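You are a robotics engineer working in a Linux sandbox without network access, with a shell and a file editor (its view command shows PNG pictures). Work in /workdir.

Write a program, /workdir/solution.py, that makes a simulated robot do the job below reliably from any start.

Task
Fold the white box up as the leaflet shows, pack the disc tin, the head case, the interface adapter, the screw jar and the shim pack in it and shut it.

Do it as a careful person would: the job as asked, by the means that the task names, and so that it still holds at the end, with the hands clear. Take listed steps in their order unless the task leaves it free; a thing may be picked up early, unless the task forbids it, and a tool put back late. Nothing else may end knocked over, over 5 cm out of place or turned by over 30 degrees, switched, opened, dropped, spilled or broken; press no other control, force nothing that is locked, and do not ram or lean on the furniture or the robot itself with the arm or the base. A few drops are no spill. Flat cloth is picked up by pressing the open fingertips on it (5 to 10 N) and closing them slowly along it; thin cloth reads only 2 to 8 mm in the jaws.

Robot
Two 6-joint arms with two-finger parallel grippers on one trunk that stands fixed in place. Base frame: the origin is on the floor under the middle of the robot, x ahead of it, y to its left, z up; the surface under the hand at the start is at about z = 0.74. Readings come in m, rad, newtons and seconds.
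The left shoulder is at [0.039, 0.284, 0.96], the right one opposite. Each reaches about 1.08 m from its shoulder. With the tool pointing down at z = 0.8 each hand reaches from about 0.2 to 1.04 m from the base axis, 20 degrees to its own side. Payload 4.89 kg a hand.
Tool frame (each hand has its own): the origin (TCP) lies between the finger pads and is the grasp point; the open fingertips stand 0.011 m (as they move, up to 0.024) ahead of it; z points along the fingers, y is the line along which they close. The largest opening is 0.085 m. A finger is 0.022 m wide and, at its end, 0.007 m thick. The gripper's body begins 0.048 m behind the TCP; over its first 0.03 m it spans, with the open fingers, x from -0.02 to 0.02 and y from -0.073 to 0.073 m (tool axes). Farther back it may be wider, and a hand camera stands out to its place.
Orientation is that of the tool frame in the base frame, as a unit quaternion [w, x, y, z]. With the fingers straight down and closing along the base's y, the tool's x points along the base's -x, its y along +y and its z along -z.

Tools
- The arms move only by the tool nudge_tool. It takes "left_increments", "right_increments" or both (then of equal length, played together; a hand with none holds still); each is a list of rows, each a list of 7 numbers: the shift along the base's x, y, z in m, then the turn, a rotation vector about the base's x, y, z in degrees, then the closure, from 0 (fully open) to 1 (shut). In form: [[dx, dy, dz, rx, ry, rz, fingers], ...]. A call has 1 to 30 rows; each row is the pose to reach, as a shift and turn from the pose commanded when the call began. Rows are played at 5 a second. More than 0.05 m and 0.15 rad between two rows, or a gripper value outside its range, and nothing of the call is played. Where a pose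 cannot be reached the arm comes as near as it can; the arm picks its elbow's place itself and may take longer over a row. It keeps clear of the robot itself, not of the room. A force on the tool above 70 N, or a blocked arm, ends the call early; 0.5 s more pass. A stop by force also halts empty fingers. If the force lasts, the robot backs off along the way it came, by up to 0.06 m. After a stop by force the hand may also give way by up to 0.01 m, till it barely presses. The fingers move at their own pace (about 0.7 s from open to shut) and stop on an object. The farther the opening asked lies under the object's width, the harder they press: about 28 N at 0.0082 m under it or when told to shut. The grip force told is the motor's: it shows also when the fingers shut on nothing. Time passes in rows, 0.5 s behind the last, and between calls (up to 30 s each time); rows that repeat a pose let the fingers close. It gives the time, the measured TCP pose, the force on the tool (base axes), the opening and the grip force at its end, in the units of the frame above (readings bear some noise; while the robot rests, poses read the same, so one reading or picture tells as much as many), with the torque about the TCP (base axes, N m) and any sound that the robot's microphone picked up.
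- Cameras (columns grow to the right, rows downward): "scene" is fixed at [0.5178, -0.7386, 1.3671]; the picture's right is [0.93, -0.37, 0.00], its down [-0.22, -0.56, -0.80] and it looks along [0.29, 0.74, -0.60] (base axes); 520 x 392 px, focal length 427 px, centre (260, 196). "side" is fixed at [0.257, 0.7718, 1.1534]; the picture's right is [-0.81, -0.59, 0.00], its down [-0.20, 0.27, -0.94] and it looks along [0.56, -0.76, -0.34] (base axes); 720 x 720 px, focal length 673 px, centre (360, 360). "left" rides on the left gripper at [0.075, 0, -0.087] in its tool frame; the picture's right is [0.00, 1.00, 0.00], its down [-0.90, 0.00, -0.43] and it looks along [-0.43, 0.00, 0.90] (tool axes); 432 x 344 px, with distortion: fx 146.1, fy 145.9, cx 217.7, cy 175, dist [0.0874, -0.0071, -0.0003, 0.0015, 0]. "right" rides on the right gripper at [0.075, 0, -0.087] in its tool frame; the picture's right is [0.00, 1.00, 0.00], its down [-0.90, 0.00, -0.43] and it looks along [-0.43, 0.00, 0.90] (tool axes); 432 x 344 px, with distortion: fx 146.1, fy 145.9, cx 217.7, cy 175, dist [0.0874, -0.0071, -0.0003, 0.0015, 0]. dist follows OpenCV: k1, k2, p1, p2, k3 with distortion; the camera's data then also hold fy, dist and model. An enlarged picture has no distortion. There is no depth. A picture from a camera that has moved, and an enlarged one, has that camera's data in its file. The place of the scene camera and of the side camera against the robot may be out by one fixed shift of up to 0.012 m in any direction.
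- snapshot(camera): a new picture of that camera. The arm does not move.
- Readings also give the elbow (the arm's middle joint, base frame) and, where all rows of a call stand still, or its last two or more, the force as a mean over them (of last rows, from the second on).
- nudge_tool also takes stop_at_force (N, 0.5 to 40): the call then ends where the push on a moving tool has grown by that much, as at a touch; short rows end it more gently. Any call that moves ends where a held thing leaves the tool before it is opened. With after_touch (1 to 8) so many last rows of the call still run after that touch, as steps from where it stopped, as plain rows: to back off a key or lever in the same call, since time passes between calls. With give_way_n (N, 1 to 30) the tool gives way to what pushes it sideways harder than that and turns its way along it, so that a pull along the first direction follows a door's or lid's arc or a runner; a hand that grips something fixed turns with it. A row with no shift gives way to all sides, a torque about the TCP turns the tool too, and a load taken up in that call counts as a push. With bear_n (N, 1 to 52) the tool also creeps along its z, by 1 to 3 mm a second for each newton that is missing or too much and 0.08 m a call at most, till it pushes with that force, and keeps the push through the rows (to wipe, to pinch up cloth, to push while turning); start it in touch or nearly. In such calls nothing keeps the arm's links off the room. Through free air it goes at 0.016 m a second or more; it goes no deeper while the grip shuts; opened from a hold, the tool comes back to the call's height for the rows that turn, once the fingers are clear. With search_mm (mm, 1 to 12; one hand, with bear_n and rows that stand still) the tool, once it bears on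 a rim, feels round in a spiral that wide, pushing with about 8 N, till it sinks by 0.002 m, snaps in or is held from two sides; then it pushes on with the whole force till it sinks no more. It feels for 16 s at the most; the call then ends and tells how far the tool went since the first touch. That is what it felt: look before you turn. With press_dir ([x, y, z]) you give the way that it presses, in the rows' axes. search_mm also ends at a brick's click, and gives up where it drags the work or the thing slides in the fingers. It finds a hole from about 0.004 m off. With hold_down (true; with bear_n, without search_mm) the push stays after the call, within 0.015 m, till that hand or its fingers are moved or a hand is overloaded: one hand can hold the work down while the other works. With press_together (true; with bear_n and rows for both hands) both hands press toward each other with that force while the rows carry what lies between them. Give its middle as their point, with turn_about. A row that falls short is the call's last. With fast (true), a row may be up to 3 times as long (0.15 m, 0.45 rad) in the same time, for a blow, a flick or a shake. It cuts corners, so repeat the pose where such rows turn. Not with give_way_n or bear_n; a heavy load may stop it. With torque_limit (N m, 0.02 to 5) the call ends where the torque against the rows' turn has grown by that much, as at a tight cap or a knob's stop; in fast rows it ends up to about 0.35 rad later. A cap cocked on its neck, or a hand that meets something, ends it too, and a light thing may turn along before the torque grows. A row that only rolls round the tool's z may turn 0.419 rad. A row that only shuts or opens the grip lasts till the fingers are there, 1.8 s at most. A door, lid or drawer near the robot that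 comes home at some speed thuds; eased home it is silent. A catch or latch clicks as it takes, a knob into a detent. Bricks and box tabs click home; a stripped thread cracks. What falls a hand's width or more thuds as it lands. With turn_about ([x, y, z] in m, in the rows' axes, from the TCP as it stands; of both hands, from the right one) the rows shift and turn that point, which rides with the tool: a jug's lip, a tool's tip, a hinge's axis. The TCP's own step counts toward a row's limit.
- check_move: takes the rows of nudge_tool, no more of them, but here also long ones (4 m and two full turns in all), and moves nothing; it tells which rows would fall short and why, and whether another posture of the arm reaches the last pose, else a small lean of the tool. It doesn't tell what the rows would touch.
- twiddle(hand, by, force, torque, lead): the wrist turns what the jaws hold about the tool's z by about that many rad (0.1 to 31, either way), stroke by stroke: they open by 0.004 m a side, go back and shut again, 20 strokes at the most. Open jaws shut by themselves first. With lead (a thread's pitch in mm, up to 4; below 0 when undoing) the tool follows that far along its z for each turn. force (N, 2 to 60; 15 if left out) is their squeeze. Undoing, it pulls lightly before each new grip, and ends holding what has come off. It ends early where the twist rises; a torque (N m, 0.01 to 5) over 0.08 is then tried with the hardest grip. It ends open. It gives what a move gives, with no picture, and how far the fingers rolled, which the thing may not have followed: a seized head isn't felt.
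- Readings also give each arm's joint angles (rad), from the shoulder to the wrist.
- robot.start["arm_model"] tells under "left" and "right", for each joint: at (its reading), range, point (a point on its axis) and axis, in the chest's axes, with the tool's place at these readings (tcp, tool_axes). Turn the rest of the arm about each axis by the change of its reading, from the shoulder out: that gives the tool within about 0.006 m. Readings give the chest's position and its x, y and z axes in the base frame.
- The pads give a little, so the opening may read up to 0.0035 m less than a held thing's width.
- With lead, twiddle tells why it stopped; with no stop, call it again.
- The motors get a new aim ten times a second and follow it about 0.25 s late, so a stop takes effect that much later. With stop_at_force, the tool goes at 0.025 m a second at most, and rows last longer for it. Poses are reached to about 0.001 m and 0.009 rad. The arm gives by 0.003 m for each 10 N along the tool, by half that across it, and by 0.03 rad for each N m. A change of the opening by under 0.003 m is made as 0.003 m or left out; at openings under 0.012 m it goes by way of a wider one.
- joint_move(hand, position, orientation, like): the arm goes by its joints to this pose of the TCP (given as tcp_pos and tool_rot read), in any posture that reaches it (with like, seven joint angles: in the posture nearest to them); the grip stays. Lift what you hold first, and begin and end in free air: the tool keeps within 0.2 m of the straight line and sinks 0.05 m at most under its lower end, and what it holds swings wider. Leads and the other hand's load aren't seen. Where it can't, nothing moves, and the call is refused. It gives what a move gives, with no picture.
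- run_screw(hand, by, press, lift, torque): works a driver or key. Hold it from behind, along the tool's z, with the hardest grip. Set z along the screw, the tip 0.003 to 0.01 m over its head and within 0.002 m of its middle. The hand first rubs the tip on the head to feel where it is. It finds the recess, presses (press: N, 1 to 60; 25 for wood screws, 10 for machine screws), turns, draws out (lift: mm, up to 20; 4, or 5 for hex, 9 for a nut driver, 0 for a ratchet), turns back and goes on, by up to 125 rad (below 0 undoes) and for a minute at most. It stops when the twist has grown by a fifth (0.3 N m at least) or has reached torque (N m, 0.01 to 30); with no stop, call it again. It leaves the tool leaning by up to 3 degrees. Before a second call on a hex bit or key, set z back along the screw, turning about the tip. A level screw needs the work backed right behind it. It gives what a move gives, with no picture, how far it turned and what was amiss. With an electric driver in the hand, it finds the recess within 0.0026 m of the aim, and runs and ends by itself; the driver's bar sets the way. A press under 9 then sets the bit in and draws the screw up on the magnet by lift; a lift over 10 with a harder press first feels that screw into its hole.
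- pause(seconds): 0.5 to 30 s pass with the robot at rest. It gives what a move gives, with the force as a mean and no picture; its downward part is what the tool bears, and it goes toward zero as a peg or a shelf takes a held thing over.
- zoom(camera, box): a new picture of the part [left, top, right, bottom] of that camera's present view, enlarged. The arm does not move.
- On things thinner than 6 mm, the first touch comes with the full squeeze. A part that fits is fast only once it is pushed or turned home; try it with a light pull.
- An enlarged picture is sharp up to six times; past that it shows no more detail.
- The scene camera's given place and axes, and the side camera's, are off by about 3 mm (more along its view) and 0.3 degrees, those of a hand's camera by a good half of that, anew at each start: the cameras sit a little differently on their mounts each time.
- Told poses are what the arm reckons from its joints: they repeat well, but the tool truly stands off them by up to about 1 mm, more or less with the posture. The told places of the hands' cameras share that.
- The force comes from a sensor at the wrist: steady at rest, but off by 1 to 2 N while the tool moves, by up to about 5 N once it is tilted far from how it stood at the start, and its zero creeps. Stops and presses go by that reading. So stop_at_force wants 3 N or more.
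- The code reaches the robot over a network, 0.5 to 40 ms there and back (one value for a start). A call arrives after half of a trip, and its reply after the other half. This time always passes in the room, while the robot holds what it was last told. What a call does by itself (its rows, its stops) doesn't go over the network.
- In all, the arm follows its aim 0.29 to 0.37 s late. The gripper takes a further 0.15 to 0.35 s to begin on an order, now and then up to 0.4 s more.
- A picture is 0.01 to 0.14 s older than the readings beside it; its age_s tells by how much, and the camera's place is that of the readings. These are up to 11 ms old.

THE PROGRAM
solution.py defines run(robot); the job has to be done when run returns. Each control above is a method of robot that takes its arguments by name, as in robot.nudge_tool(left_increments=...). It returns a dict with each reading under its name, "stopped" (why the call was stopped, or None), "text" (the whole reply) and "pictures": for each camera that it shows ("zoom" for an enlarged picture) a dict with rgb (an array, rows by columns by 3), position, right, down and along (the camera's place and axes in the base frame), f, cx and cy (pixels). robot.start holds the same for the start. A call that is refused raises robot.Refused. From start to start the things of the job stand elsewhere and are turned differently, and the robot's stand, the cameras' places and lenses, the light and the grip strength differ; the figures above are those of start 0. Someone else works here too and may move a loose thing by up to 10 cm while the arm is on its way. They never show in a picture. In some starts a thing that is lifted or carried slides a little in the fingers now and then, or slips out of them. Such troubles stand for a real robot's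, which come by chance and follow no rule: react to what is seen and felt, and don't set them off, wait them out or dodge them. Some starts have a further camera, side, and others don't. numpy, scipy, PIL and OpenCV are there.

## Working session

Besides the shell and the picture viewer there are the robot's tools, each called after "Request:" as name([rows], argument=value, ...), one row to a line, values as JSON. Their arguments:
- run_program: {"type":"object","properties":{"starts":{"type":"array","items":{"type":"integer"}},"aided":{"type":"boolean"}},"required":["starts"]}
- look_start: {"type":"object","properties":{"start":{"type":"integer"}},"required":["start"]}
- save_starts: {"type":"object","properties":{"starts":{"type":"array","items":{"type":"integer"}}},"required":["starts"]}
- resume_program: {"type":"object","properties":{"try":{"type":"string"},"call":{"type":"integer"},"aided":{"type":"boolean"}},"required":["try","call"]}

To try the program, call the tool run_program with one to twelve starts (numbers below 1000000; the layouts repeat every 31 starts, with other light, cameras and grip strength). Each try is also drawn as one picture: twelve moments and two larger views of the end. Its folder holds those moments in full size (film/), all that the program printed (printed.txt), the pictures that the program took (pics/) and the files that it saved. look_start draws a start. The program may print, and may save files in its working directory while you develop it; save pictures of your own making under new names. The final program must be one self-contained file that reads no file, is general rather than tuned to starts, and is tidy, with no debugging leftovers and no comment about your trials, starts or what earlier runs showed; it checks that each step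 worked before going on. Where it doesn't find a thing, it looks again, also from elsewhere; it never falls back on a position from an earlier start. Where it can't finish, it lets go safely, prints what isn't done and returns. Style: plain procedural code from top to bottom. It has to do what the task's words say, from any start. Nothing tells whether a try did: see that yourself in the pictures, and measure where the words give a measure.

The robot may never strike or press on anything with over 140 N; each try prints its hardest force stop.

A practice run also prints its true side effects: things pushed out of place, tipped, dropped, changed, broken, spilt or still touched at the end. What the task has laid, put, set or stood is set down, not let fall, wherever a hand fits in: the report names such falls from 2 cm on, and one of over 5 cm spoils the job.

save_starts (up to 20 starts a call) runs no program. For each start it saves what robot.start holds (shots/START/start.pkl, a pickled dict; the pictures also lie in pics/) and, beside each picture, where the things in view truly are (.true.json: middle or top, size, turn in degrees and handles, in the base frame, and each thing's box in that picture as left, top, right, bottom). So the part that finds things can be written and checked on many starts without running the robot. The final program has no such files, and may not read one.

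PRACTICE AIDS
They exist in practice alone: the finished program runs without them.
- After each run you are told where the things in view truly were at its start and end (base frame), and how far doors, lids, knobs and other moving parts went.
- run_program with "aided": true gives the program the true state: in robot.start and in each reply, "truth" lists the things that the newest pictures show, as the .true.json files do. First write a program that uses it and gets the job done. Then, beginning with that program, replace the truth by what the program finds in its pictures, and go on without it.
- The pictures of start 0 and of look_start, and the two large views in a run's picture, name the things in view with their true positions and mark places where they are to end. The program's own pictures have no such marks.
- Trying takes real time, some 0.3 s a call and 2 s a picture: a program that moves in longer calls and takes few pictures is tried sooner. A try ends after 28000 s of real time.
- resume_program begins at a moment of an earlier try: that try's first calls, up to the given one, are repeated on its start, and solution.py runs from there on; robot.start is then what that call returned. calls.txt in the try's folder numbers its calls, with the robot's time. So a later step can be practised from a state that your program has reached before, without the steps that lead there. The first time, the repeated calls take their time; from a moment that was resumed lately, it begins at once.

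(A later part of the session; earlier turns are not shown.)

```bash
cd /workdir && cat src/a_core.py src/dev_head.py
```

```text
"""Fold the white box, pack the five kit parts in it and shut it.

Lengths are in mm and angles in degrees. The work frame is the robot's base frame lifted to the
bench top, and mirrored where the blank lies the other way round, so that the box's front always
faces the hand F and its lid the hand B. The box frame has its origin in the middle of the box's
floor, y toward the lid and x away from the robot.
"""
import re
from types import SimpleNamespace

import cv2
import numpy as np
from scipy.optimize import least_squares
from scipy.spatial.transform import Rotation

F, B = -1, 1
X, Y, UP = np.eye(3)
DOWN = np.diag([-1.0, 1.0, -1.0])
BENCH_TOP = np.array([0, 0, 740.0])
OPEN, SHUT = 85.0, 0.0
LENS = np.array([75.0, 0, -87])
TIP = (0, 0, 24)
TIP_CORNERS = np.array([[x, y, z] for x in (-11.0, 11.0) for y, z in ((-6, 24), (6, 24), (-13, 18), (13, 18))])

S = SimpleNamespace()


class Failed(Exception):
    """A step that could not be done."""


def require(result, trouble):
    if not result:
        raise Failed(trouble)
    return result


# ---------------------------------------------------------------- geometry

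def unit(v):
    return np.asarray(v, float) / np.linalg.norm(v)


def turn(axis, degrees):
    return Rotation.from_rotvec(np.radians(degrees) * axis).as_matrix()


def blend(R0, R1, share):
    return Rotation.from_rotvec(Rotation.from_matrix(R1 @ R0.T).as_rotvec() * share).as_matrix() @ R0


def angle_between(R0, R1):
    return np.degrees(Rotation.from_matrix(R1 @ R0.T).magnitude())


def heading(azimuth):
    return turn(UP, azimuth) @ X


def rise(u, degrees):
    """The level direction u, raised by an angle."""
    return u * np.cos(np.radians(degrees)) + UP * np.sin(np.radians(degrees))


def orient(z, x):
    z = unit(z)
    x = unit(x - z * (z @ x))
    return np.stack([x, np.cross(z, x), z], 1)


def lean(azimuth, tilt, camera=-1):
    """Tool with its wrist leaning toward an azimuth, the camera on its upper (1) or lower (-1) side."""
    u = heading(azimuth)
    return orient(-rise(u, 90 - tilt), camera * rise(u, 180 - tilt))


def slant(azimuth, tilt, camera=1):
    """Like lean, but rolled so that the fingers' flat side lies along a crease that runs in y."""
    z = -rise(heading(azimuth), 90 - tilt)
    x = np.cross(z, Y)
    return orient(z, camera * x * np.sign(x[2]))


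def upper_tip(R):
    return 11 * np.sign(R[2, 0]), 0, 24


def lower_tip(R):
    return -11 * np.sign(R[2, 0]), 0, 24


def tip_length(width):
    """How far the fingertips stand ahead of the TCP at an opening."""
    return np.sqrt(57 ** 2 - max(width / 2 - 6, 0) ** 2) - 33


def joints(hand, p, R):
    """The wrist's bend and roll for a pose, the arm's stretch (1 is straight) and the wrist's radius."""
    wrist = p - 242 * R[:, 2] - [60, 420 * hand, 220]
    radius = np.hypot(*wrist[:2])
    u = heading(np.degrees(np.arctan2(wrist[1], wrist[0]) + hand * np.arcsin(min(1, 134 / radius))))
    link = unit(np.cross(R[:, 2], np.cross(UP, u)))
    end = wrist - 100 * link
    roll = np.degrees(np.arctan2(np.cross(link, R[:, 0]) @ R[:, 2], -link @ R[:, 0]))
    return roll, np.hypot(end @ u, end[2]) / 817, radius


def reachable(hand, p, R):
    roll, stretch, radius = joints(hand, p, R)
    return abs(roll) < 168 and stretch < 0.985 and radius > 305


# ---------------------------------------------------------------- readings and moves

def side(hand):
    return 'left' if hand * S.mirror[1] > 0 else 'right'


def pose(hand):
    w, x, y, z = S.reply[side(hand) + '_tool_rot']
    R = Rotation.from_quat([x, y, z, w]).as_matrix() * np.outer(S.mirror, S.mirror)
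    return 1000 * S.mirror * S.reply[side(hand) + '_tcp_pos'] - BENCH_TOP, R


def force(hand):
    """The force on the tool, in the box's axes."""
    return S.axes.T @ (S.mirror * S.reply[side(hand) + '_ft_force'])


def opening(hand):
    return 1000 * S.reply[side(hand) + '_opening']


def set_box(x, y, yaw):
    S.box = np.array([x, y, yaw])
    S.origin, S.axes = np.array([x, y, 0.0]), turn(UP, yaw)


def spot(*P):
    """A point of the box frame in the work frame."""
    return S.origin + S.axes @ P


def at(P, R, point=TIP, width=None):
    """The waypoint that puts a point of the tool on P; P and R are in the box frame."""
    return spot(*(P - R @ point)), S.axes @ R, width


def shifted(hand, shift, width=None):
    return pose(hand)[0] + S.axes @ shift, None, width


def jaws(width):
    return None, None, width


def rows_for(paths, step):
    """Cut the hands' waypoints (position, orientation, opening; None keeps one) into rows of equal number."""
    last = {hand: (*pose(hand), S.width[side(hand)]) for hand in paths}
    rows = {hand: [] for hand in paths}
    for points in zip(*paths.values()):
        goal = {hand: [old if new is None else new for old, new in zip(last[hand], point)]
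                for hand, point in zip(paths, points)}
        count = max(max(np.linalg.norm(goal[hand][0] - last[hand][0]) / step,
                        angle_between(last[hand][1], goal[hand][1]) / 8.3, 1) for hand in paths)
        for hand, (p, R, width) in goal.items():
            for t in np.linspace(0, 1, int(np.ceil(count)) + 1)[1:]:
                rows[hand].append((last[hand][0] + t * (p - last[hand][0]), blend(last[hand][1], R, t), width))
        last = goal
    return rows


def increment(base, row):
    shift = S.mirror * (row[0] - base[0]) / 1000
    rotation = Rotation.from_matrix(row[1] @ base[1].T * np.outer(S.mirror, S.mirror)).as_rotvec()
    return [float(v) for v in (*shift, *np.degrees(rotation), np.clip(1 - row[2] / OPEN, 0, 1))]


def play(paths, step=45, carrying=False, **options):
    """Move the hands through their waypoints, `step` mm a row. Returns why it was stopped, or None."""
    rows = rows_for(paths, step)
    base = {hand: pose(hand) for hand in paths}
    done, total = 0, len(next(iter(rows.values())))
    while done < total:
        count = min(30, total - done)
        while any(angle_between(base[hand][1], row[1]) > 165 for hand in rows for row in rows[hand][done:done + count]):
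            count -= 1
        increments = {side(hand) + '_increments': [increment(base[hand], row) for row in rows[hand][done:done + count]]
                      for hand in rows}
        S.reply = S.robot.nudge_tool(**increments, **options)
        S.clicks += sum(line.count('click') for line in S.reply['text'].split('\n') if line.startswith('heard'))
        stopped = S.reply['stopped']
        if stopped:
            count = max(1, min(count, int(re.search(r'row (\d+)|$', S.reply['text']).group(1) or count) - 1))
        for hand in rows:
            S.width[side(hand)] = rows[hand][done + count - 1][2]
            base[hand] = pose(hand) if stopped else rows[hand][done + count - 1]
        if stopped and (carrying or 'held thing left' not in stopped):
            return stopped
        done += count
    return None


def wait(seconds):
    S.reply = S.robot.pause(seconds=seconds)


def flight(hand, p, R, width=None, height=230):
    """Waypoints to a pose by way of a safe height, rolling the wrist within its range."""
    p0, R0 = pose(hand)
    high0, high = (q + UP * max(0, height - q[2]) for q in (p0, p))
    roll = joints(hand, high, R)[0] - joints(hand, high0, R0)[0]
    halfway = blend(R0 @ turn(UP, -roll / 2), R @ turn(UP, roll / 2), 0.5)
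    return [(high0, R0, None), ((high0 + high) / 2, halfway, width), (high, R, width), (p, R, width)]


def park(*hands):
    """Take hands out of the way, unless they are there already."""
    places = {hand: np.array([560, 400 * hand, 260.0]) for hand in hands}
    paths = {hand: flight(hand, p, DOWN) for hand, p in places.items() if np.linalg.norm(pose(hand)[0] - p) > 10}
    if paths:
        play(paths)


# ---- DEV ONLY
import pickle
_log=open('log.txt','w')
def log(*a): _log.write(' '.join(map(str,a))+'\n'); _log.flush()
np.set_printoptions(suppress=True,precision=1,linewidth=200)
T={}; PICS=[]; STATES={}
class Spy:
    def __init__(s,r):
        s.r=r; s.start=r.start; s.Refused=r.Refused; s.n=0; s.take(r.start)
    def take(s,r):
        for t in r.get('truth',[]) or []: T[t['name']]=dict(t,n=s.n)
    def __getattr__(s,k):
        def f(**kw):
            STATES[s.n]={a:(dict(b) if isinstance(b,dict) else list(b) if isinstance(b,list) else b) for a,b in vars(S).items() if a not in('robot','reply','fit')}
            r=getattr(s.r,k)(**kw); s.n+=1; s.take(r)
            ex=[l for l in r['text'].split('\n') if not l.startswith(('time_s','left_','right_','chest','left joints','right joints','stops so far'))]
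            if k in('nudge_tool','pause') and (ex or r['stopped']): log('  #',s.n,str(ex)[:220])
            if k in('zoom','snapshot'): PICS.append(dict(n=s.n,k=k,kw=kw,reply={a:b for a,b in {**S.reply,**r}.items() if a!='truth'},truth={a:dict(b) for a,b in T.items()},tag=getattr(S,'tag',''),state=(S.mirror.copy(),S.box.copy())))
            return r
        return f
def dump():
    pickle.dump(PICS,open('pics.pkl','wb')); pickle.dump(STATES,open('states.pkl','wb'))
def true_box():
    b=T['white box']; return 1000*b['centre'][0],1000*b['centre'][1]*S.mirror[1],(b['yaw'] if S.mirror[1]>0 else (180-b['yaw']+180)%360-180)
def angles():
    b=T.get('white box')
    if not b: return ''
    return '%s t%s '%(np.round(true_box()).astype(int),b['tilt'])+','.join('%s %.0f%s'%(''.join(w[0].upper()+w[1:2] for w in n[10:].split()),t['now'],'' if t['n']>=S.robot.n-1 else '?') for n,t in sorted(T.items()) if 'now' in t and abs(t['now'])>1.9 and not any(k in n for k in getattr(S,'hide',())))
def show(tag,*hs):
    s='[%d] %s'%(S.robot.n,tag)
    for h in hs: s+=' %s%s F%s w%.1f g%.0f'%('FB'[h>0],np.round(S.axes.T@(pose(h)[0]-S.origin)).astype(int),np.round(force(h)).astype(int),opening(h),S.reply[side(h)+'_grip_force'])
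    log(s,angles())
```

```bash
cd /workdir && cat src/b_vision.py
```

```text
# ---------------------------------------------------------------- pictures

def as_view(hand, data):
    """A picture of a hand's camera: its colours, and the camera's data in the work frame."""
    rgb = np.asarray(data['rgb'], np.float32)
    logs = np.log(cv2.GaussianBlur(rgb, (0, 0), 1.0) + 8)
    light = (rgb.mean(2) / 255) ** 2.2
    view = SimpleNamespace(
        side=side(hand), tool=pose(hand)[1], size=np.array(rgb.shape[1::-1]),
        planes=np.dstack([logs[..., 0] - logs[..., 1], logs[..., 2] - logs[..., 1], light]),
        told_place=1000 * S.mirror * data['position'] - BENCH_TOP,
        told_axes=S.mirror * [data['right'], data['down'], data['along']],
        focal=np.array([data['f'], data.get('fy', data['f'])]), centre=np.array([data['cx'], data['cy']]),
        dist=data.get('dist', np.zeros(5)))
    apply_mount(view)
    return view


def apply_mount(view):
    """Correct a view's camera by what is known of its shift (mm) and twist (mrad) on the hand."""
    shift, twist = S.mount[view.side].reshape(2, 3) @ view.tool.T
    view.place = view.told_place + shift
    view.axes = view.told_axes @ Rotation.from_rotvec(twist / 1000).as_matrix().T


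def project(view, P):
    d = (P - view.place) @ view.axes.T
    x, y = d[..., 0] / np.maximum(d[..., 2], 1), d[..., 1] / np.maximum(d[..., 2], 1)
    k1, k2, p1, p2, _ = view.dist
    r2 = np.minimum(x * x + y * y, 6)
    k = 1 + k1 * r2 + k2 * r2 ** 2
    return view.centre + view.focal * np.stack([x * k + 2 * p1 * x * y + p2 * (r2 + 2 * x * x),
                                                y * k + 2 * p2 * x * y + p1 * (r2 + 2 * y * y)], -1)


def sample(view, P):
    """Redness, blueness (both against the bench's) and brightness at points; NaN where they are out of sight."""
    pixels = project(view, P).reshape(-1, P.shape[-2], 2).astype(np.float32) - 0.5
    values = cv2.remap(view.planes, pixels[..., 0], pixels[..., 1], cv2.INTER_LINEAR,
                       borderValue=(np.nan,) * 3).reshape(P.shape)
    ray = (P - view.place) @ view.tool
    values[ray[..., 0] < -0.55 * ray[..., 2]] = np.nan
    return values - [*S.bench_colour[view.side], 0]


def look(hand, spots, radius):
    """Enlarged pictures of the squares around some spots."""
    wait(0.5)
    whole = as_view(hand, S.robot.snapshot(camera=side(hand))['pictures'][side(hand)])
    views = []
    for spot in spots:
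        pixels = project(whole, spot + radius * np.array([X + Y, X - Y, Y - X, -X - Y]))
        low, high = np.clip(pixels.min(0), 0, whole.size), np.clip(pixels.max(0), 0, whole.size)
        if min(high - low) > 16:
            reply = S.robot.zoom(camera=side(hand), box=[int(v) for v in (*low, *high)])
            views.append(as_view(hand, reply['pictures']['zoom']))
    return views


def grid(x0, x1, y0, y1, cell, z):
    xs, ys = np.meshgrid(np.arange(x0, x1, cell), np.arange(y0, y1, cell), indexing='ij')
    return np.dstack([xs, ys, np.full(xs.shape, z)]).astype(float)


def is_bench(colours):
    return np.hypot(colours[..., 0], colours[..., 1]) < 0.085


def is_grey(colours):
    return np.hypot(colours[..., 0] + 0.13, colours[..., 1] - 0.135) < 0.095


def disc(radius):
    return cv2.getStructuringElement(cv2.MORPH_ELLIPSE, (2 * int(radius) + 1,) * 2)


def clearance(taken, cell):
    """Each cell's distance from the nearest taken one."""
    return cell * cv2.distanceTransform((~taken).astype(np.uint8), cv2.DIST_L2, 5)


def trace(view, points, normals, reach):
    """Where something pale ends near each point, along its normal. Returns which were found, and where."""
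    offsets = np.arange(-reach - 2, reach + 2.01, 0.25)
    across = np.cross(normals, UP)[:, None, None] * np.linspace(-2, 2, 5)[:, None, None]
    colours = sample(view, points[:, None, None] + across + normals[:, None, None] * offsets[:, None]).mean(1)
    light = np.nan_to_num(colours[..., 2], nan=1)
    inner, outer = light[:, :-16], light[:, 16:]
    drop = np.where(is_grey(colours[:, :-16]) & (outer > 0.05 * inner), light[:, 5:-11] - light[:, 11:-5], 0)
    best = drop.argmax(1)
    rows = np.arange(len(points))
    weights = np.maximum(drop - 0.5 * drop.max(1, keepdims=True), 0) * (abs(np.arange(drop.shape[1]) - best[:, None]) < 9)
    edge = (weights @ offsets[8:-8]) / (weights.sum(1) + 1e-9)
    found = (np.isfinite(colours).all((1, 2)) & (outer[rows, best] < 0.75 * inner[rows, best])
             & (drop[rows, best] > 0.1 * inner[rows, best]) & (abs(edge) < reach - 0.7))
    return found, points + normals * edge[:, None]


# ---------------------------------------------------------------- finding the box

HALF_BLANK = np.array([(0, -177), (30, -177), (31, -180), (64, -180), (65, -177), (81.5, -177), (84, -132.5),
                       (123, -132.5), (132.7, -114), (134.7, -75), (134.7, 75), (132.7, 108), (123, 128), (82, 130),
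                       (98, 140), (122, 176), (122, 246), (82, 261), (77, 267), (65, 307.5), (0, 307.5)])
BLANK = np.vstack([HALF_BLANK, HALF_BLANK[-2:0:-1] * [-1, 1]])
FRONT_EDGES = [((3, -177), (25, -177)), ((35, -180.3), (60, -180.3)), ((81.4, -173), (83.5, -137))]
SIDE_EDGES = [((94, -133.2), (119, -133.2)), ((132.7, -110), (132.7, -80)), ((134.7, -70), (134.7, 70)),
              ((132.7, 80), (132.7, 104))]
LID_EDGES = [((122, 180), (122, 242)), ((116, 247.6), (88, 258.6)), ((75.5, 272), (66.7, 303)), ((60, 307.5), (3, 307.5))]
OPEN_RIM = [((3, -77.7), (82, -77.7)), ((84.5, -62), (84.5, 30))]
SHUT_RIM = [((3, -77.7), (82, -77.7)), ((82.4, -62), (82.4, 66)), ((82, 77.5), (3, 77.5))]


def edge_points(edges):
    """Points and outward normals along straight edges of the box and along their mirror images."""
    points, normals = [], []
    for a, b in np.array(edges, float):
        along = np.linspace(a, b, int(np.linalg.norm(b - a) / 6) + 2)
        for flip in (np.array([1, 1]), np.array([-1, 1])):
            points += [(*(flip * p), 0) for p in along]
            normals += [(*(flip * unit([b[1] - a[1], a[0] - b[0]])), 0)] * len(along)
    return np.array(points), np.array(normals)


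def edge_errors(change, sightings):
    """How far the sighted edges lie off the box's, after a change of the box's place and of the two mounts."""
    box, errors = S.box + change[:3], []
    for view, where, points, normals in sightings:
        shift, twist = (change[3:9] if view.side == 'left' else change[9:]).reshape(2, 3) @ view.tool.T
        place, ray = view.place + shift, where - view.place
        ray = ray + np.cross(twist / 1000, ray)
        where = place + ray * (where[:, 2:] - place[2]) / ray[:, 2:]
        errors.append((((where - [box[0], box[1], 0]) @ turn(UP, box[2]) - points) * normals).sum(1))
    return np.concatenate(errors)


def fit_box(views, edges, reach=10, height=3, calibrate=False):
    """Correct the box's place by level edges at a height. Returns whether enough of them were seen and fit.

    Views from several poses of both hands can correct the cameras' mounts as well.
    """
    points, normals = edge_points(edges)
    free = 15 if calibrate else 3
    for width in (reach, 7, 5):
        sightings = []
        for view in views:
            apply_mount(view)
            P, N = S.origin + points @ S.axes.T, normals @ S.axes.T
            P[:, 2] = height - 3 * (((view.place - P) * N).sum(1) > 0)
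            found, where = trace(view, P, N, width)
            sightings.append((view, where[found], points[found], normals[found]))
        if sum(len(sighting[1]) for sighting in sightings) < 25:
            return False
        mounts = np.r_[S.mount['left'], S.mount['right']]

        def cost(q):
            change = np.r_[q, np.zeros(15 - free)]
            errors = edge_errors(change, sightings)
            return np.r_[0.25 * errors / np.sqrt(1 + abs(errors) / 0.5), 0.02 * q[:3], 0.45 * (mounts + change[3:])]

        change = np.r_[least_squares(cost, np.zeros(free), ftol=1e-4).x, np.zeros(15 - free)]
        good = abs(edge_errors(change, sightings)) < 1.5
        S.fit = edge_errors(change, sightings), sightings  #D
        set_box(*(S.box + change[:3]))
        S.mount = dict(zip(('left', 'right'), (mounts + change[3:]).reshape(2, 6)))
    support = abs(np.concatenate([sighting[3] for sighting in sightings])[good]).sum(0)
    return good.mean() > 0.6 and min(support[:2]) > 8


# ---------------------------------------------------------------- surveying the bench

CELL = 4
MAP = grid(500, 1200, -640, 640, CELL, 0)


def map_index(P):
    cells = np.round((np.asarray(P)[..., :2] - MAP[0, 0, :2]) / CELL).astype(int)
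    return tuple(np.moveaxis(np.clip(cells, 0, np.array(MAP.shape[:2]) - 1), -1, 0))


def footprint(outline):
    """The map's cells inside an outline that is given in the work frame."""
    corners = np.round((outline[:, :2] - MAP[0, 0, :2]) / CELL)[:, ::-1].astype(np.int32)
    return cv2.fillPoly(np.zeros(MAP.shape[:2], np.uint8), [corners], 1) > 0


def blank_outline(box):
    return box[:2] + BLANK @ turn(UP, box[2])[:2, :2].T


def learn_bench_colour(views):
    """The bench is the brownest thing that covers much of the view."""
    for name in {view.side for view in views}:
        S.bench_colour[name] = np.zeros(2)
        colours = np.concatenate([sample(view, MAP[30:110, 40:-40]).reshape(-1, 3) for view in views if view.side == name])
        colours = colours[np.isfinite(colours[:, 0]), :2]
        brown = colours[:, 0] - colours[:, 1]
        S.bench_colour[name] = np.median(colours[abs(brown - np.percentile(brown, 75)) < 0.08], 0)


def bench_edge(views):
    """The bench's near edge as the line x = slope * y + offset."""
    strip, points = grid(480, 720, -480, 480, 2, 0)[:, ::5], []
    for view in views:
        colours = sample(view, strip)
        inside = cv2.blur(is_bench(colours).astype(np.float32), (1, 6))
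        outside = cv2.blur((colours[..., 1] - colours[..., 0] > 0.13).astype(np.float32), (1, 6))
        step = inside[6:] + outside[:-6]
        points += [strip[row + 3, column, :2] - [1, 0] for column, row in enumerate(step.argmax(0))
                   if step[row, column] > 1.6 and inside[:row, column].max(initial=0) < 0.6]
    if len(points) < 20:
        return None
    x, y = np.transpose(points)
    near = abs(x - np.median(x)) < 25
    for limit in (10, 5, 3):
        line = np.polyfit(y[near], x[near], 1)
        near = abs(x - np.polyval(line, y)) < limit
    return line


def match_blank(pale):
    """The place and turn at which the blank's outline fits a map of pale (1) and brown (-1) cells best."""
    best, size = (-np.inf,), 86
    padded = np.pad(pale.astype(np.float32), size)
    for yaw in range(-180, 180, 2):
        corners = np.round(size + blank_outline(np.array([0, 0, yaw])) / CELL)[:, ::-1].astype(np.int32)
        inside = cv2.fillPoly(np.zeros((2 * size + 1,) * 2, np.float32), [corners], 1)
        scores = cv2.matchTemplate(padded, inside - 2 * (cv2.dilate(inside, disc(4)) - inside), cv2.TM_CCORR)
        cell = np.unravel_index(scores.argmax(), scores.shape)
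        best = max(best, (scores[cell], *MAP[cell][:2], yaw))
    return best[1:]


def map_bench(views):
    """Find the bench's edge, the blank and the free bench in the views. Returns whether it did."""
    learn_bench_colour(views)
    colours = np.array([sample(view, MAP) for view in views])
    bench, grey = is_bench(colours).any(0), is_grey(colours).any(0)
    S.edge = bench_edge(views)
    if S.edge is None:
        return False
    set_box(*match_blank((1.0 * grey - bench) * (MAP[..., 0] > np.polyval(S.edge, MAP[..., 1]))))
    if not fit_box(views, FRONT_EDGES + SIDE_EDGES + LID_EDGES, 14, calibrate=True):
        return False
    S.edge = bench_edge(views)
    bench |= clearance(footprint(blank_outline(S.box)), CELL) < 8
    bench &= MAP[..., 0] > np.polyval(S.edge, MAP[..., 1])
    S.bench = cv2.morphologyEx(bench.astype(np.uint8), cv2.MORPH_CLOSE, disc(1)) > 0
    return True


# ---------------------------------------------------------------- finding the parts

def part(name, size, level, colour, place, tilt, grips):
    return SimpleNamespace(name=name, size=size, level=level, colour=colour, place=place, tilt=tilt, grips=grips)


# size: length, width, height; level: the middle height of its coloured body; colour: a test on redness and
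# blueness; place and tilt: where it goes in the box and how far the tool leans there, to clear the lid and the
# front wall; grips: whether the jaws may close along (0) or across (90) it there; round parts have none.
PARTS = [
    part('screw jar', (32, 32, 21), 17, lambda r, b: (r < -0.35) & (b < 0.05) & (b > r), (-47, 30), 25, ()),
    part('shim pack', (42, 24, 16), 8, lambda r, b: (r > 0.22) & (b > -0.15) & (b < 0.02 + 0.45 * r), (0, 30), 25, (90,)),
    part('interface adapter', (46, 32, 16), 8, lambda r, b: (r < -0.15) & (b > 0.31), (47, 28), 25, (90,)),
    part('disc tin', (53, 53, 17), 17, None, (-36, -24), 15, ()),
    part('head case', (48, 36, 18), 15, lambda r, b: (r > 0.08) & (b > 0.13) & (b > 0.55 * r), (38, -30), 15, (0,)),
]


def coloured_blobs(thing, view, cells, colours):
    """Blobs of a part's colour and about its size, as (misfit, x, y, yaw)."""
    mask = cv2.morphologyEx(thing.colour(colours[..., 0], colours[..., 1]).astype(np.uint8), cv2.MORPH_OPEN, disc(1))
    hidden = clearance(np.isnan(colours[..., 0]), 1) < 3
    blobs = []
    for contour in cv2.findContours(cv2.morphologyEx(mask, cv2.MORPH_CLOSE, disc(8)), cv2.RETR_EXTERNAL,
                                    cv2.CHAIN_APPROX_NONE)[0]:
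        columns, rows = contour[:, 0].T
        (x, y), sides, yaw = cv2.minAreaRect(cells[rows, columns, :2].astype(np.float32))
        excess = np.sort(sides)[::-1] + 1 - thing.size[:2]
        slope = np.hypot(*(view.place[:2] - [x, y])) / view.place[2]
        if excess.min() > -7 and excess.max() < 7 + 16 * slope and not hidden[rows, columns].any():
            blobs.append((abs(excess).sum() + 10 * slope, x, y, yaw + 90 * (sides[1] > sides[0])))
    return blobs


def ring(inner, outer):
    """A filter that takes the mean between two radii."""
    radii = np.hypot(*np.mgrid[-40:41, -40:41])
    cells = (radii >= inner) & (radii <= outer)
    return cells / cells.sum()


def grey_discs(thing, view, cells, colours):
    """Grey discs of the tin's size, as (misfit, x, y, yaw). On the white card only its shadow sets it off."""
    radius = thing.size[0] / 2
    scores = cv2.filter2D(is_grey(colours).astype(np.float32), -1, ring(0, radius - 4))
    if cells[0, 0, 2] > thing.level:
        light = np.log(np.nan_to_num(colours[..., 2], nan=0.1) + 0.02)
        scores *= 0.3 + cv2.filter2D(light, -1, ring(radius - 4, radius - 1) - ring(radius + 1, radius + 4))
    else:
        scores -= cv2.filter2D(np.where(is_bench(colours), 0, np.float32(1)), -1, ring(radius + 4.5, radius + 10))
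    cell = np.unravel_index(scores.argmax(), scores.shape)
    if scores[cell] < 0.55:
        return []
    centre = cells[cell]
    normals = np.array([heading(azimuth) for azimuth in range(0, 360, 10)])
    for _ in range(2):
        found, where = trace(view, centre + radius * normals, normals, 7)
        found &= (normals @ (view.place - centre) < 0.1 * view.place[2])
        if found.sum() < 10:
            return []
        centre = np.r_[least_squares(lambda c: np.hypot(*(where[found, :2] - c).T) - radius, centre[:2],
                                     loss='soft_l1', f_scale=0.5).x, centre[2]]
    errors = abs(np.hypot(*(where[found] - centre)[:, :2].T) - radius)
    return [(20 * (1 - scores[cell]), *centre[:2], 0)] if np.median(errors) < 1.2 else []


def blobs_of(thing, view, cells):
    return (coloured_blobs if thing.colour else grey_discs)(thing, view, cells, sample(view, cells))


def find_on_bench(thing, views):
    """The part's x, y and yaw in the view that shows it best, or None."""
    found = []
    for view in views:
        corners = (np.array([[0, 0], [1, 0], [0, 1], [1, 1]]) * view.size - view.centre) / view.focal
        rays = np.c_[corners, np.ones(4)] @ view.axes
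        ends = view.place[:2] + rays[:, :2] * view.place[2] / np.maximum(-rays[:, 2:], 0.3)
        low, high = np.maximum(ends.min(0), MAP[0, 0, :2]), np.minimum(ends.max(0), MAP[-1, -1, :2])
        if min(high - low) > 40:
            found += blobs_of(thing, view, grid(low[0], high[0], low[1], high[1], 1, thing.level))
    bench = clearance(S.bench, CELL)
    found = [blob for blob in found if bench[map_index(blob[1:3])] < 45]
    return np.array(min(found)[1:]) if found else None


def find_in_box(thing, views):
    cells = S.origin + grid(-88, 89, -72, 77, 1, 3 + thing.level) @ S.axes.T
    found = [blob for view in views for blob in blobs_of(thing, view, cells)]
    return np.array(min(found)[1:]) if found else None


def shows_brown(views, start, end, reach):
    """Whether a cut edge of the card, or the bench, shows within reach of most of a line in the box frame."""
    line = np.linspace(start, end, 15)
    across = np.arange(-reach, reach + 0.1, 0.5)[:, None] * unit(np.cross(line[-1] - line[0], UP))
    colours = np.array([sample(view, S.origin + (line[:, None] + across) @ S.axes.T) for view in views])
    log('   brown?',start,np.percentile(np.nan_to_num(colours[..., 0] - colours[..., 1], nan=-1).max((0,2)),[20,40,80]).round(2).tolist())  #D
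    return (colours[..., 0] - colours[..., 1] > -0.09).any((0, 2)).mean() > 0.6
```

```bash
cd /workdir && cat src/c_parts.py src/e_main.py
```

```text
# ---------------------------------------------------------------- what is where

def survey_views(spread):
    views = []
    for tilt, x in ((5, 700), (24, 980)):
        R = turn(Y, -tilt) @ DOWN
        play({hand: flight(hand, np.array([670, spread * hand, 475]) - R @ LENS, R, OPEN, 260) for hand in (F, B)})
        for hand in (F, B):
            views += look(hand, [np.array([x, y * hand, 0]) for y in (130, 430)], 190)
    return views


def note_parts(views, things):
    """Note where some parts lie on the bench. Returns whether all of them were seen."""
    for thing in things:
        S.parts[thing.name] = find_on_bench(thing, views)
        log('   found',thing.name,S.parts[thing.name],T.get(thing.name,{}).get('centre'),T.get(thing.name,{}).get('yaw'))  #D
    return all(S.parts[thing.name] is not None for thing in things)


def survey_bench():
    """Find the flat blank and all parts; mirror the work frame if the blank's front faces the left hand."""
    views = []
    for spread in (210, 340, 170, 420):
        views += survey_views(spread)
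        if not map_bench(views):
            views = []
        elif abs((S.box[2] + 180) % 360 - 180) > 90:
            S.mirror, views = S.mirror * [1, -1, 1], []
            S.mount = {name: np.zeros(6) for name in S.mount}
        elif note_parts(views, PARTS):
            log('survey',S.box,np.round(true_box()) if T else '',S.edge)  #D
            return
    raise Failed('the blank and the five parts were not all found')


def search_part(thing):
    """Look over the whole bench for a part that is no longer where it was seen. Returns whether it was found."""
    found = any(note_parts(survey_views(spread), [thing]) for spread in (210, 340, 420))
    park(F, B)
    return found


def in_box(thing):
    where = S.parts[thing.name]
    return S.folded and where is not None and (abs((where[:2] - S.box[:2]) @ S.axes[:2, :2]) < [86, 76]).all()


def room(p, R, width, taking=None):
    """The gap that the gripper keeps at a pose from the leaflet, the folded box and the parts that it is not taking."""
    half, tip = width / 2, tip_length(width)
    outline = [(x, y, z) for x in (-11, 11) for y, z in ((half, tip), (half + 13, tip - 6), (half + 29, tip - 49))]
    outline += [(-20, 73, -66), (20, 73, -66), (100, 20, -86), (100, 20, -126), (-58, 20, -83), (-58, 20, -126)]
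    P = p + np.vstack([outline, np.multiply(outline, [1, -1, 1])]) @ R.T
    gaps = [S.from_leaflet[map_index(P - 0.4 * P[:, 2:] * X)].min() - CELL]
    for thing in PARTS:
        where, low = S.parts[thing.name], P[P[:, 2] < 26]
        if thing is not taking and where is not None and len(low):
            local = abs((low[:, :2] - where[:2]) @ turn(UP, where[2])[:2, :2])
            gaps.append(((local - np.divide(thing.size[:2], 2)).max(1) if thing.grips
                         else np.hypot(*local.T) - thing.size[0] / 2).min())
    if S.folded:
        Q = (P - S.origin) @ S.axes
        if in_box(taking):
            gaps.append(np.maximum(([85, 70] - abs(Q[:, :2])).min(1), Q[:, 2] - 46).min())
        else:
            gaps.append((abs(Q - [0, 14, 0]) - [88, 92, 52]).max(1).min())
        gaps.append((abs(Q - [0, 75, 118]) - [122, 37, 66]).max(1).min())
    return min(gaps)


# ---------------------------------------------------------------- picking and placing

LOW = 38


def grasp_pose(thing, grasp, x, y, azimuth, floor):
    """The pose that holds a part which stands at x, y on a floor, with the fingertips just above that floor."""
    R = lean(azimuth, grasp.tilt)
    level, tilt = 0.7 * thing.size[2], np.radians(grasp.tilt)
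    ahead = tip_length(grasp.width) - (level - 5.5 - 11 * np.sin(tilt)) / np.cos(tilt)
    return np.array([x, y, floor + level]) - ahead * R[:, 2], R


def plan_grasp(thing, to_pack):
    """The best way to take a part, or None. To pack it, the tilt and the side of the grip are given."""
    x, y, yaw = S.parts[thing.name]
    inside, options = in_box(thing), []
    hand = B if y > 0 and not inside else F
    home = np.degrees(np.arctan2(420 * hand - y, 60 - x)) % 360
    if not thing.grips:
        ways = [(home + off, thing.size[0], 0, 0) for off in range(-80, 81, 20)]
    else:
        ways = [(yaw + grip + 90 + flip + skew, thing.size[grip // 90], abs(skew), grip not in thing.grips)
                for grip in (thing.grips if to_pack else (0, 90)) for flip in (0, 180)
                for skew in ((0,) if to_pack else (0, -12, 12, -24, 24))]
    for azimuth, width, skew, awkward in ways:
        off = abs((azimuth - home + 180) % 360 - 180)
        for tilt in ((thing.tilt,) if to_pack else (10, 25, 33, 40)):
            grasp = SimpleNamespace(hand=hand, azimuth=azimuth % 360, tilt=tilt, width=width, floor=3 * inside,
                                    wide=min(OPEN, width + (9 if inside else 16) + 0.6 * skew + 5 * awkward))
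            p, R = grasp_pose(thing, grasp, x, y, azimuth, grasp.floor)
            gap = min(room(p - back * R[:, 2], R, grasp.wide, thing) for back in (0, 40, 80, 120))
            if off < 100 and gap > (0 if inside else 2) and reachable(hand, p, R):
                options.append((0.1 * off + tilt + 3 * skew + 25 * awkward - 2 * min(gap, 12), len(options), grasp))
    return min(options)[2] if options else None


def holds(grasp):
    return -5 < opening(grasp.hand) - grasp.width < 7


def take(thing, grasp):
    """Close the jaws on a part and lift it a little. Returns whether it came up; if not, the hand backs off."""
    hand = grasp.hand
    p, R = grasp_pose(thing, grasp, *S.parts[thing.name][:2], grasp.azimuth, grasp.floor)
    play({hand: [(p - 32 * R[:, 2], R, None)]}, step=25)
    if not play({hand: [(p, R, None)]}, step=5, stop_at_force=7):
        play({hand: [jaws(SHUT)] * 2})
        show('gripped '+thing.name,hand)  #D
        if holds(grasp) and not play({hand: [(p + LOW * UP, R, None)]}, step=12, carrying=True) and holds(grasp):
            return True
    show('missed '+thing.name,hand)  #D
    play({hand: [jaws(grasp.wide)] * 2 + [(p - 70 * R[:, 2], R, None)]}, step=25)
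    return False


def pick(thing, to_pack):
    """Look at a part on the bench from close by and take it. Returns the grasp, or None if there is no way."""
    for _ in range(8):
        if S.parts[thing.name] is None and not search_part(thing):
            raise Failed(f'the {thing.name} was not found')
        grasp = plan_grasp(thing, to_pack)
        if grasp is None:
            return None
        hand, expected = grasp.hand, S.parts[thing.name]
        p, R = grasp_pose(thing, grasp, *expected[:2], grasp.azimuth, 0)
        park(-hand)
        play({hand: flight(hand, p - 120 * R[:, 2], R, grasp.wide)})
        if note_parts(look(hand, [np.r_[expected[:2], 10]], 80), [thing]):
            change = S.parts[thing.name] - expected
            turned = (change[2] + 90) % 180 - 90 if thing.grips else 0
            grasp.azimuth += turned
            if np.hypot(*change[:2]) < 8 and abs(turned) < 8 and take(thing, grasp):
                return grasp
    raise Failed(f'the {thing.name} could not be picked up')


def carry(thing, grasp, route, azimuth):
    """Take a held part low along a route of (x, y, height), turning it on the first leg. Returns whether it got there."""
    x, y, _ = S.parts[thing.name]
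    start = np.array([min(x, 890), y, LOW + grasp.floor])
    points = [(start, grasp.azimuth), ((start + route[0]) / 2, (grasp.azimuth + azimuth) / 2)] + [(P, azimuth) for P in route]
    path = [(*grasp_pose(thing, grasp, P[0], P[1], angle, P[2]), None) for P, angle in points]
    return not play({grasp.hand: path}, step=25, carrying=True)


def set_down(thing, grasp):
    """Lower the part till it stands, let go and lift the hand. Returns whether it was held to the end."""
    hand, p = grasp.hand, pose(grasp.hand)[0]
    p[2] = grasp_pose(thing, grasp, 0, 0, 0, 0)[0][2]
    for height, step, touch in ((12, 8, 7), (-2, 2.5, 4)):
        if holds(grasp):
            play({hand: [(p + height * UP, None, None)]}, step, carrying=True, stop_at_force=touch)
    show('lowered %.1f'%(pose(hand)[0][2] - p[2]),hand)  #D
    held = holds(grasp)
    play({hand: [jaws(grasp.width + 9)] * 2 + [(p + 75 * UP, None, None)]}, step=20)
    return held


def parking_spot(hand):
    """A free spot on the hand's side of the bench, away from the folding."""
    lacks = [50 - clearance(~S.bench, CELL), 58 - S.from_work, -hand * MAP[..., 1]]
    lacks += [92 - np.linalg.norm(MAP[..., :2] - where[:2], axis=2) for where in S.parts.values() if where is not None]
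    cost = np.linalg.norm(MAP - [760, 340 * hand, 0], axis=2) + 30 * np.maximum(lacks, 0).sum(0)
    return MAP[np.unravel_index(cost.argmin(), cost.shape)]


def set_aside(thing):
    """Move a part to a spot where it is out of the way and easy to reach."""
    grasp = pick(thing, to_pack=False)
    if grasp is None:
        raise Failed(f'the {thing.name} cannot be reached')
    x, y, _ = parking_spot(grasp.hand)
    arrived = carry(thing, grasp, [np.array([x, y, LOW])], 180)
    placed = set_down(thing, grasp) and arrived
    S.parts[thing.name] = np.array([x, y, S.parts[thing.name][2] + 180 - grasp.azimuth]) if placed else None


# ---------------------------------------------------------------- bringing the blank to the bench's edge

def work_place():
    """Where the box is folded: its near side hangs over the bench's edge, so that a finger gets under it."""
    return np.array([S.edge[1] + 58, 0, -np.degrees(np.arctan(S.edge[0]))])


def carry_path():
    offset = work_place() - S.box
    count = int(max(np.hypot(*offset[:2]) / 12, abs(offset[2]) / 3)) + 2
    return np.linspace(S.box, work_place(), count)[1:]


def map_work_area():
    """Mark what the blank and the hands will sweep over, and how far each cell is from the leaflet."""
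    swept = footprint(np.array([(500, -195), (1200, -135), (1200, 255), (830, 255), (790, 330), (500, 330)]))
    for box in [S.box, *carry_path()]:
        ends = np.array([(-60, -205), (60, -205), (60, 332), (-60, 332)]) @ turn(UP, box[2])[:2, :2].T
        swept |= footprint(blank_outline(box)) | footprint(box[:2] + ends)
    S.from_work = clearance(swept, CELL)
    bulky = (clearance(S.bench, CELL) > 42) & (MAP[..., 0] > 850)
    S.from_leaflet = clearance((clearance(bulky, CELL) < 62) & ~S.bench, CELL)


def parts_in_the_way():
    return [thing for thing in PARTS if S.from_work[map_index(S.parts[thing.name])] < 38]


def clamp_pose(hand, width, tilt, gap, z):
    """Open fingertips at the blank's end, `gap` beyond it."""
    end = 307.5 if hand == B else -180.3 if width > 60 else -177
    return at([0, end + hand * gap, z], lean(-90 * hand, tilt), (6, 0, tip_length(width) + 1), width)


def choose_clamp(hand):
    """The widest, most upright clamp that stays in reach, on the bench and clear of the leaflet."""
    options = []
    for width, tilt in ((OPEN, 0), (OPEN, 12), (40, 0), (40, 12), (40, 24)):
        goal = clamp_pose(hand, width, tilt, 10, 0)
        on_bench = goal[0][0] - abs(goal[1][0, 1]) * width / 2 > np.polyval(S.edge, goal[0][1]) + 8
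        options.append((reachable(hand, *goal[:2]), min(room(*goal), 3), on_bench, -len(options), width, tilt))
    return max(options)[-2:]


def carry_blank():
    """Hold the blank lightly between the fingertips of both hands, end to end, and slide it to the work place."""
    clamp = {hand: choose_clamp(hand) for hand in (F, B)}
    log('clamp',clamp)  #D
    play({hand: flight(hand, *clamp_pose(hand, *clamp[hand], 10, 110), height=120) for hand in (F, B)})
    expected = S.box
    views = look(F, [spot(0, -110, 0)], 140) + look(B, [spot(0, 230, 0)], 140)
    if not fit_box(views, FRONT_EDGES + SIDE_EDGES + LID_EDGES) or abs(S.box - expected).max() > 6:
        log('blank moved',expected,S.box)  #D
        return
    play({hand: [clamp_pose(hand, *clamp[hand], 10, 7)] for hand in (F, B)}, step=25)
    level = {}
    for hand in (F, B):
        goal = clamp_pose(hand, *clamp[hand], 10, -2)
        play({hand: [goal]}, step=1, stop_at_force=3)
        level[hand] = np.clip(pose(hand)[0][2] - goal[0][2] - 1.3, -1, 1.5)
    gap = 5
    play({hand: [clamp_pose(hand, *clamp[hand], gap, level[hand])] for hand in (F, B)}, step=3)
    idle = force(B)[1] - force(F)[1]
    show('down %.1f %.1f'%(level[F],level[B]),F,B)  #D
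    while force(B)[1] - force(F)[1] - idle < 7 and gap > -6:
        gap -= 1
        play({hand: [clamp_pose(hand, *clamp[hand], gap, level[hand])] for hand in (F, B)})
    show('clamped %d'%gap,F,B)  #D
    if gap > -6:
        paths = {F: [], B: []}
        for box in carry_path():
            set_box(*box)
            for hand in paths:
                paths[hand].append(clamp_pose(hand, *clamp[hand], gap, level[hand]))
        play(paths)
        show('carried',F,B)  #D
    play({hand: [clamp_pose(hand, *clamp[hand], 10, z) for z in (2, 90)] for hand in (F, B)}, step=30)


def prepare():
    """Clear the work area and bring the blank there."""
    for _ in range(8):
        survey_bench()
        map_work_area()
        in_the_way = parts_in_the_way()
        if not in_the_way and (abs(work_place() - S.box) < [4.5, 20, 2]).all():
            return
        for thing in in_the_way:
            set_aside(thing)
        if not in_the_way:
            carry_blank()
    raise Failed('the blank could not be brought to the edge of the bench')


# ---------------------------------------------------------------- packing

def put_in_box(thing, grasp):
    """Bring a held part low over the bench and the box's wall to its place. Returns whether it was set down there."""
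    x, y = thing.place
    if grasp.floor:
        route = [(x, y, LOW + grasp.floor)]
    elif grasp.hand == F:
        x0 = np.clip((pose(F)[0] - S.origin) @ S.axes[:, 0], 60, 160)
        route = [(x0, -190, LOW), (x + 40, -130, 67), (x, min(y, 0), 67), (x, y, 56)]
    else:
        route = [(197, 260, LOW), (197, 40, LOW), (160, 0, 67), (x, min(y, 0), 67), (x, y, 56)]
    arrived = carry(thing, grasp, [spot(*P) for P in route], S.box[2] + 270)
    placed = set_down(thing, grasp) and arrived
    play({grasp.hand: [shifted(grasp.hand, 50 * UP - max(0, y + 40) * Y)]})
    return placed


def pick_in_box(thing):
    """Take up a part that fell into the box. Returns the grasp, or None if the jaws cannot get at it."""
    grasp = plan_grasp(thing, to_pack=True)
    if grasp is None:
        return None
    p, R = grasp_pose(thing, grasp, *S.parts[thing.name][:2], grasp.azimuth, grasp.floor)
    play({F: flight(F, p - 120 * R[:, 2], R, grasp.wide)})
    return grasp if take(thing, grasp) else None


def pack(thing):
    """Put a part in the box and see that it lies there."""
    for _ in range(6):
        inside = in_box(thing)
        grasp = pick_in_box(thing) if inside else pick(thing, to_pack=True)
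        if grasp is None and not inside:
            set_aside(thing)
            continue
        finished = grasp is None or put_in_box(thing, grasp)
        S.parts[thing.name] = find_in_box(thing, look_into_box())
        log('   in box',thing.name,S.parts[thing.name],T.get(thing.name,{}).get('centre'),T.get(thing.name,{}).get('yaw'))  #D
        if S.parts[thing.name] is None and not search_part(thing):
            print(f'The {thing.name} shows neither in the box nor on the bench.')
            return
        if finished and in_box(thing):
            return
    require(in_box(thing), f'the {thing.name} could not be packed')


# ---------------------------------------------------------------- leaflet step 8: shutting

def tuck_wings():
    """Pinch both wings in by their edges and lower the lid till they are caught inside the side walls.

    Returns whether they were felt.
    """
    def way(hand, lid, x, inward, lift=0):
        R = turn(Y, hand * np.interp(lid, [100, 130], [9, 15])) @ turn(X, 25 if hand == F else -10) @ DOWN
        P = on_lid(LID_REST[0] + 0.72 * (lid - 100), lid, 90, inward + hand * np.interp(lid, [100, 130], [3, 0]), hand * x)
        return at(P + lift * UP, R, upper_tip(R), SHUT)

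    def both(*steps, step=45):
        play({hand: [way(hand, *point) for point in steps] for hand in (F, B)}, step)

    play({F: flight(F, *at([-150, -60, 200], lean(-135, 20), width=SHUT)), B: flight(B, *at([150, 70, 220], DOWN, width=SHUT), height=250)})
    both((100, 130, 23, 60), (100, 130, 23), (100, 116, 23))
    idle = force(B)[0] - force(F)[0]
    both((100, 110, 24), (100, 104, 27), (100, 98, 30), (100, 92, 32), (100, 86, 32), (100, 81.5, 32), step=6)
    show('wings pinched',F,B)  #D
    pinched = force(B)[0] - force(F)[0] - idle > 2.5
    log('   wing force',force(B)[0] - force(F)[0] - idle)  #D
    both(*[(lid, 81.5, np.interp(lid, [100, 150], [32, 28])) for lid in (106, 112, 118, 124, 130)], step=12)
    show('wings seated',F,B)  #D
    both((130, 95, 30), (130, 105, 30, 70), step=12)
    show('wings left',F,B)  #D
    return pinched


def press_lid():
    """Push the lid shut from behind, low down, with F's open jaws as a stop outside the front wall."""
    stop, tips = lean(-90, 32), (-11, 0, tip_length(68))

    def way(wall, lid, along=38):
        return pushing(on_lid(wall, lid, along, -1.5), lean(90, np.interp(lid, [124, 180], [40, 22])), back(lid + 90))

    def on_top(lid):
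        return at(on_lid(90, lid, 125, -3), lean(90, 22))

    p, R, _ = way(65, 124)
    play({F: [at([-100, -110, 130], stop, width=68), at([0, -100, 90], stop, tips), at([0, -96, 25], stop, tips)],
          B: [at([100, 130, 170], DOWN, width=SHUT), (p + [0, 40, 40], R, None), (p + [0, 15, 10], R, None)]})
    play({F: [at([0, -78.5, 25], stop, tips)]}, step=8)
    for angles in ((65, 124), (68, 126), (71, 128), (75, 132), (80, 137), (84, 143), (87, 149), (90, 156)):
        play({B: [way(*angles)]}, step=5)
        show('push',B)  #D
    play({B: [shifted(B, 25 * UP), on_top(146)], F: [shifted(F, 50 * UP - 30 * Y), shifted(F, 80 * UP - 60 * Y, SHUT)]})
    if tuck_flap(lambda lid: on_top(lid - 1)):
        play({B: [on_top(lid) for lid in range(168, 181, 3)]}, step=8, stop_at_force=20)
        show('pressed',B)  #D
        play({B: [jaws(None)] * 6}, bear_n=8, press_dir=[0, 0, -1])
        show('borne',B)  #D
    play({B: [shifted(B, 100 * UP)]})


def is_shut():
    """Whether the lid lies level within the box's rim, with the cut edges of both side walls in sight beside it."""
    park(F)
    views = relocate(B, 0, SHUT_RIM, 50)
    return views and all(shows_brown(views, (86.5 * sx, -62, 49.5), (86.5 * sx, -30, 49.5), 1) for sx in (-1, 1))


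def slide_onto_bench():
    """Push the shut box from its overhanging side till all of it stands on the bench."""
    R = lean(180, 30)
    tips = (-11, 0, tip_length(OPEN))
    play({B: flight(B, *at([-110, 0, 25], R, tips, OPEN))})
    play({B: [at([-32, 0, 20], R, tips)]}, step=6, stop_at_force=12)
    show('slid',B)  #D
    set_box(*spot(56, 0, 0)[:2], S.box[2])
    play({B: [shifted(B, -20 * X), shifted(B, 120 * UP - 40 * X)]})


def shut_box():
    S.tag='shut'  #D
    for attempt in range(3):
        if attempt:
            park(B)
            relocate(F, -25, OPEN_RIM, 50)
        if tuck_wings() or attempt:
            press_lid()
            if is_shut():
                break
    else:
        raise Failed('the lid did not shut')
    S.hide=()  #D
    slide_onto_bench()
    require(is_shut(), 'the lid did not stay shut')


# ---------------------------------------------------------------- the job

def withdraw():
    """Open the jaws and take both hands away."""
    play({hand: [jaws(max(opening(hand) + 12, 20))] * 2 + [shifted(hand, 60 * UP)] for hand in (F, B)}, step=20)
    park(F, B)


def run(robot):
    S.robot, S.reply, S.mirror, S.clicks, S.folded = robot, robot.start, np.ones(3), 0, False
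    S.width = {name: OPEN for name in ('left', 'right')}
    S.mount = {name: np.zeros(6) for name in S.width}
    S.bench_colour = {name: np.zeros(2) for name in S.width}
    S.parts = {}
    set_box(0, 0, 0)
    todo = ['fold the box'] + [f'pack the {thing.name}' for thing in PARTS] + ['shut the box']
    S.robot=Spy(robot); S.tag='survey'  #D
    try:
        fold_box()
        todo.pop(0)
        S.tag='pack'  #D
        for thing in PARTS:
            pack(thing)
            todo.pop(0)
        shut_box()
    except (Failed, robot.Refused) as trouble:
        print(f'Stopped: {trouble}. Not done: {", ".join(todo)}.')
        log('FAILED',trouble)  #D
    finally: dump()  #D
    withdraw()
    show('end')  #D
```

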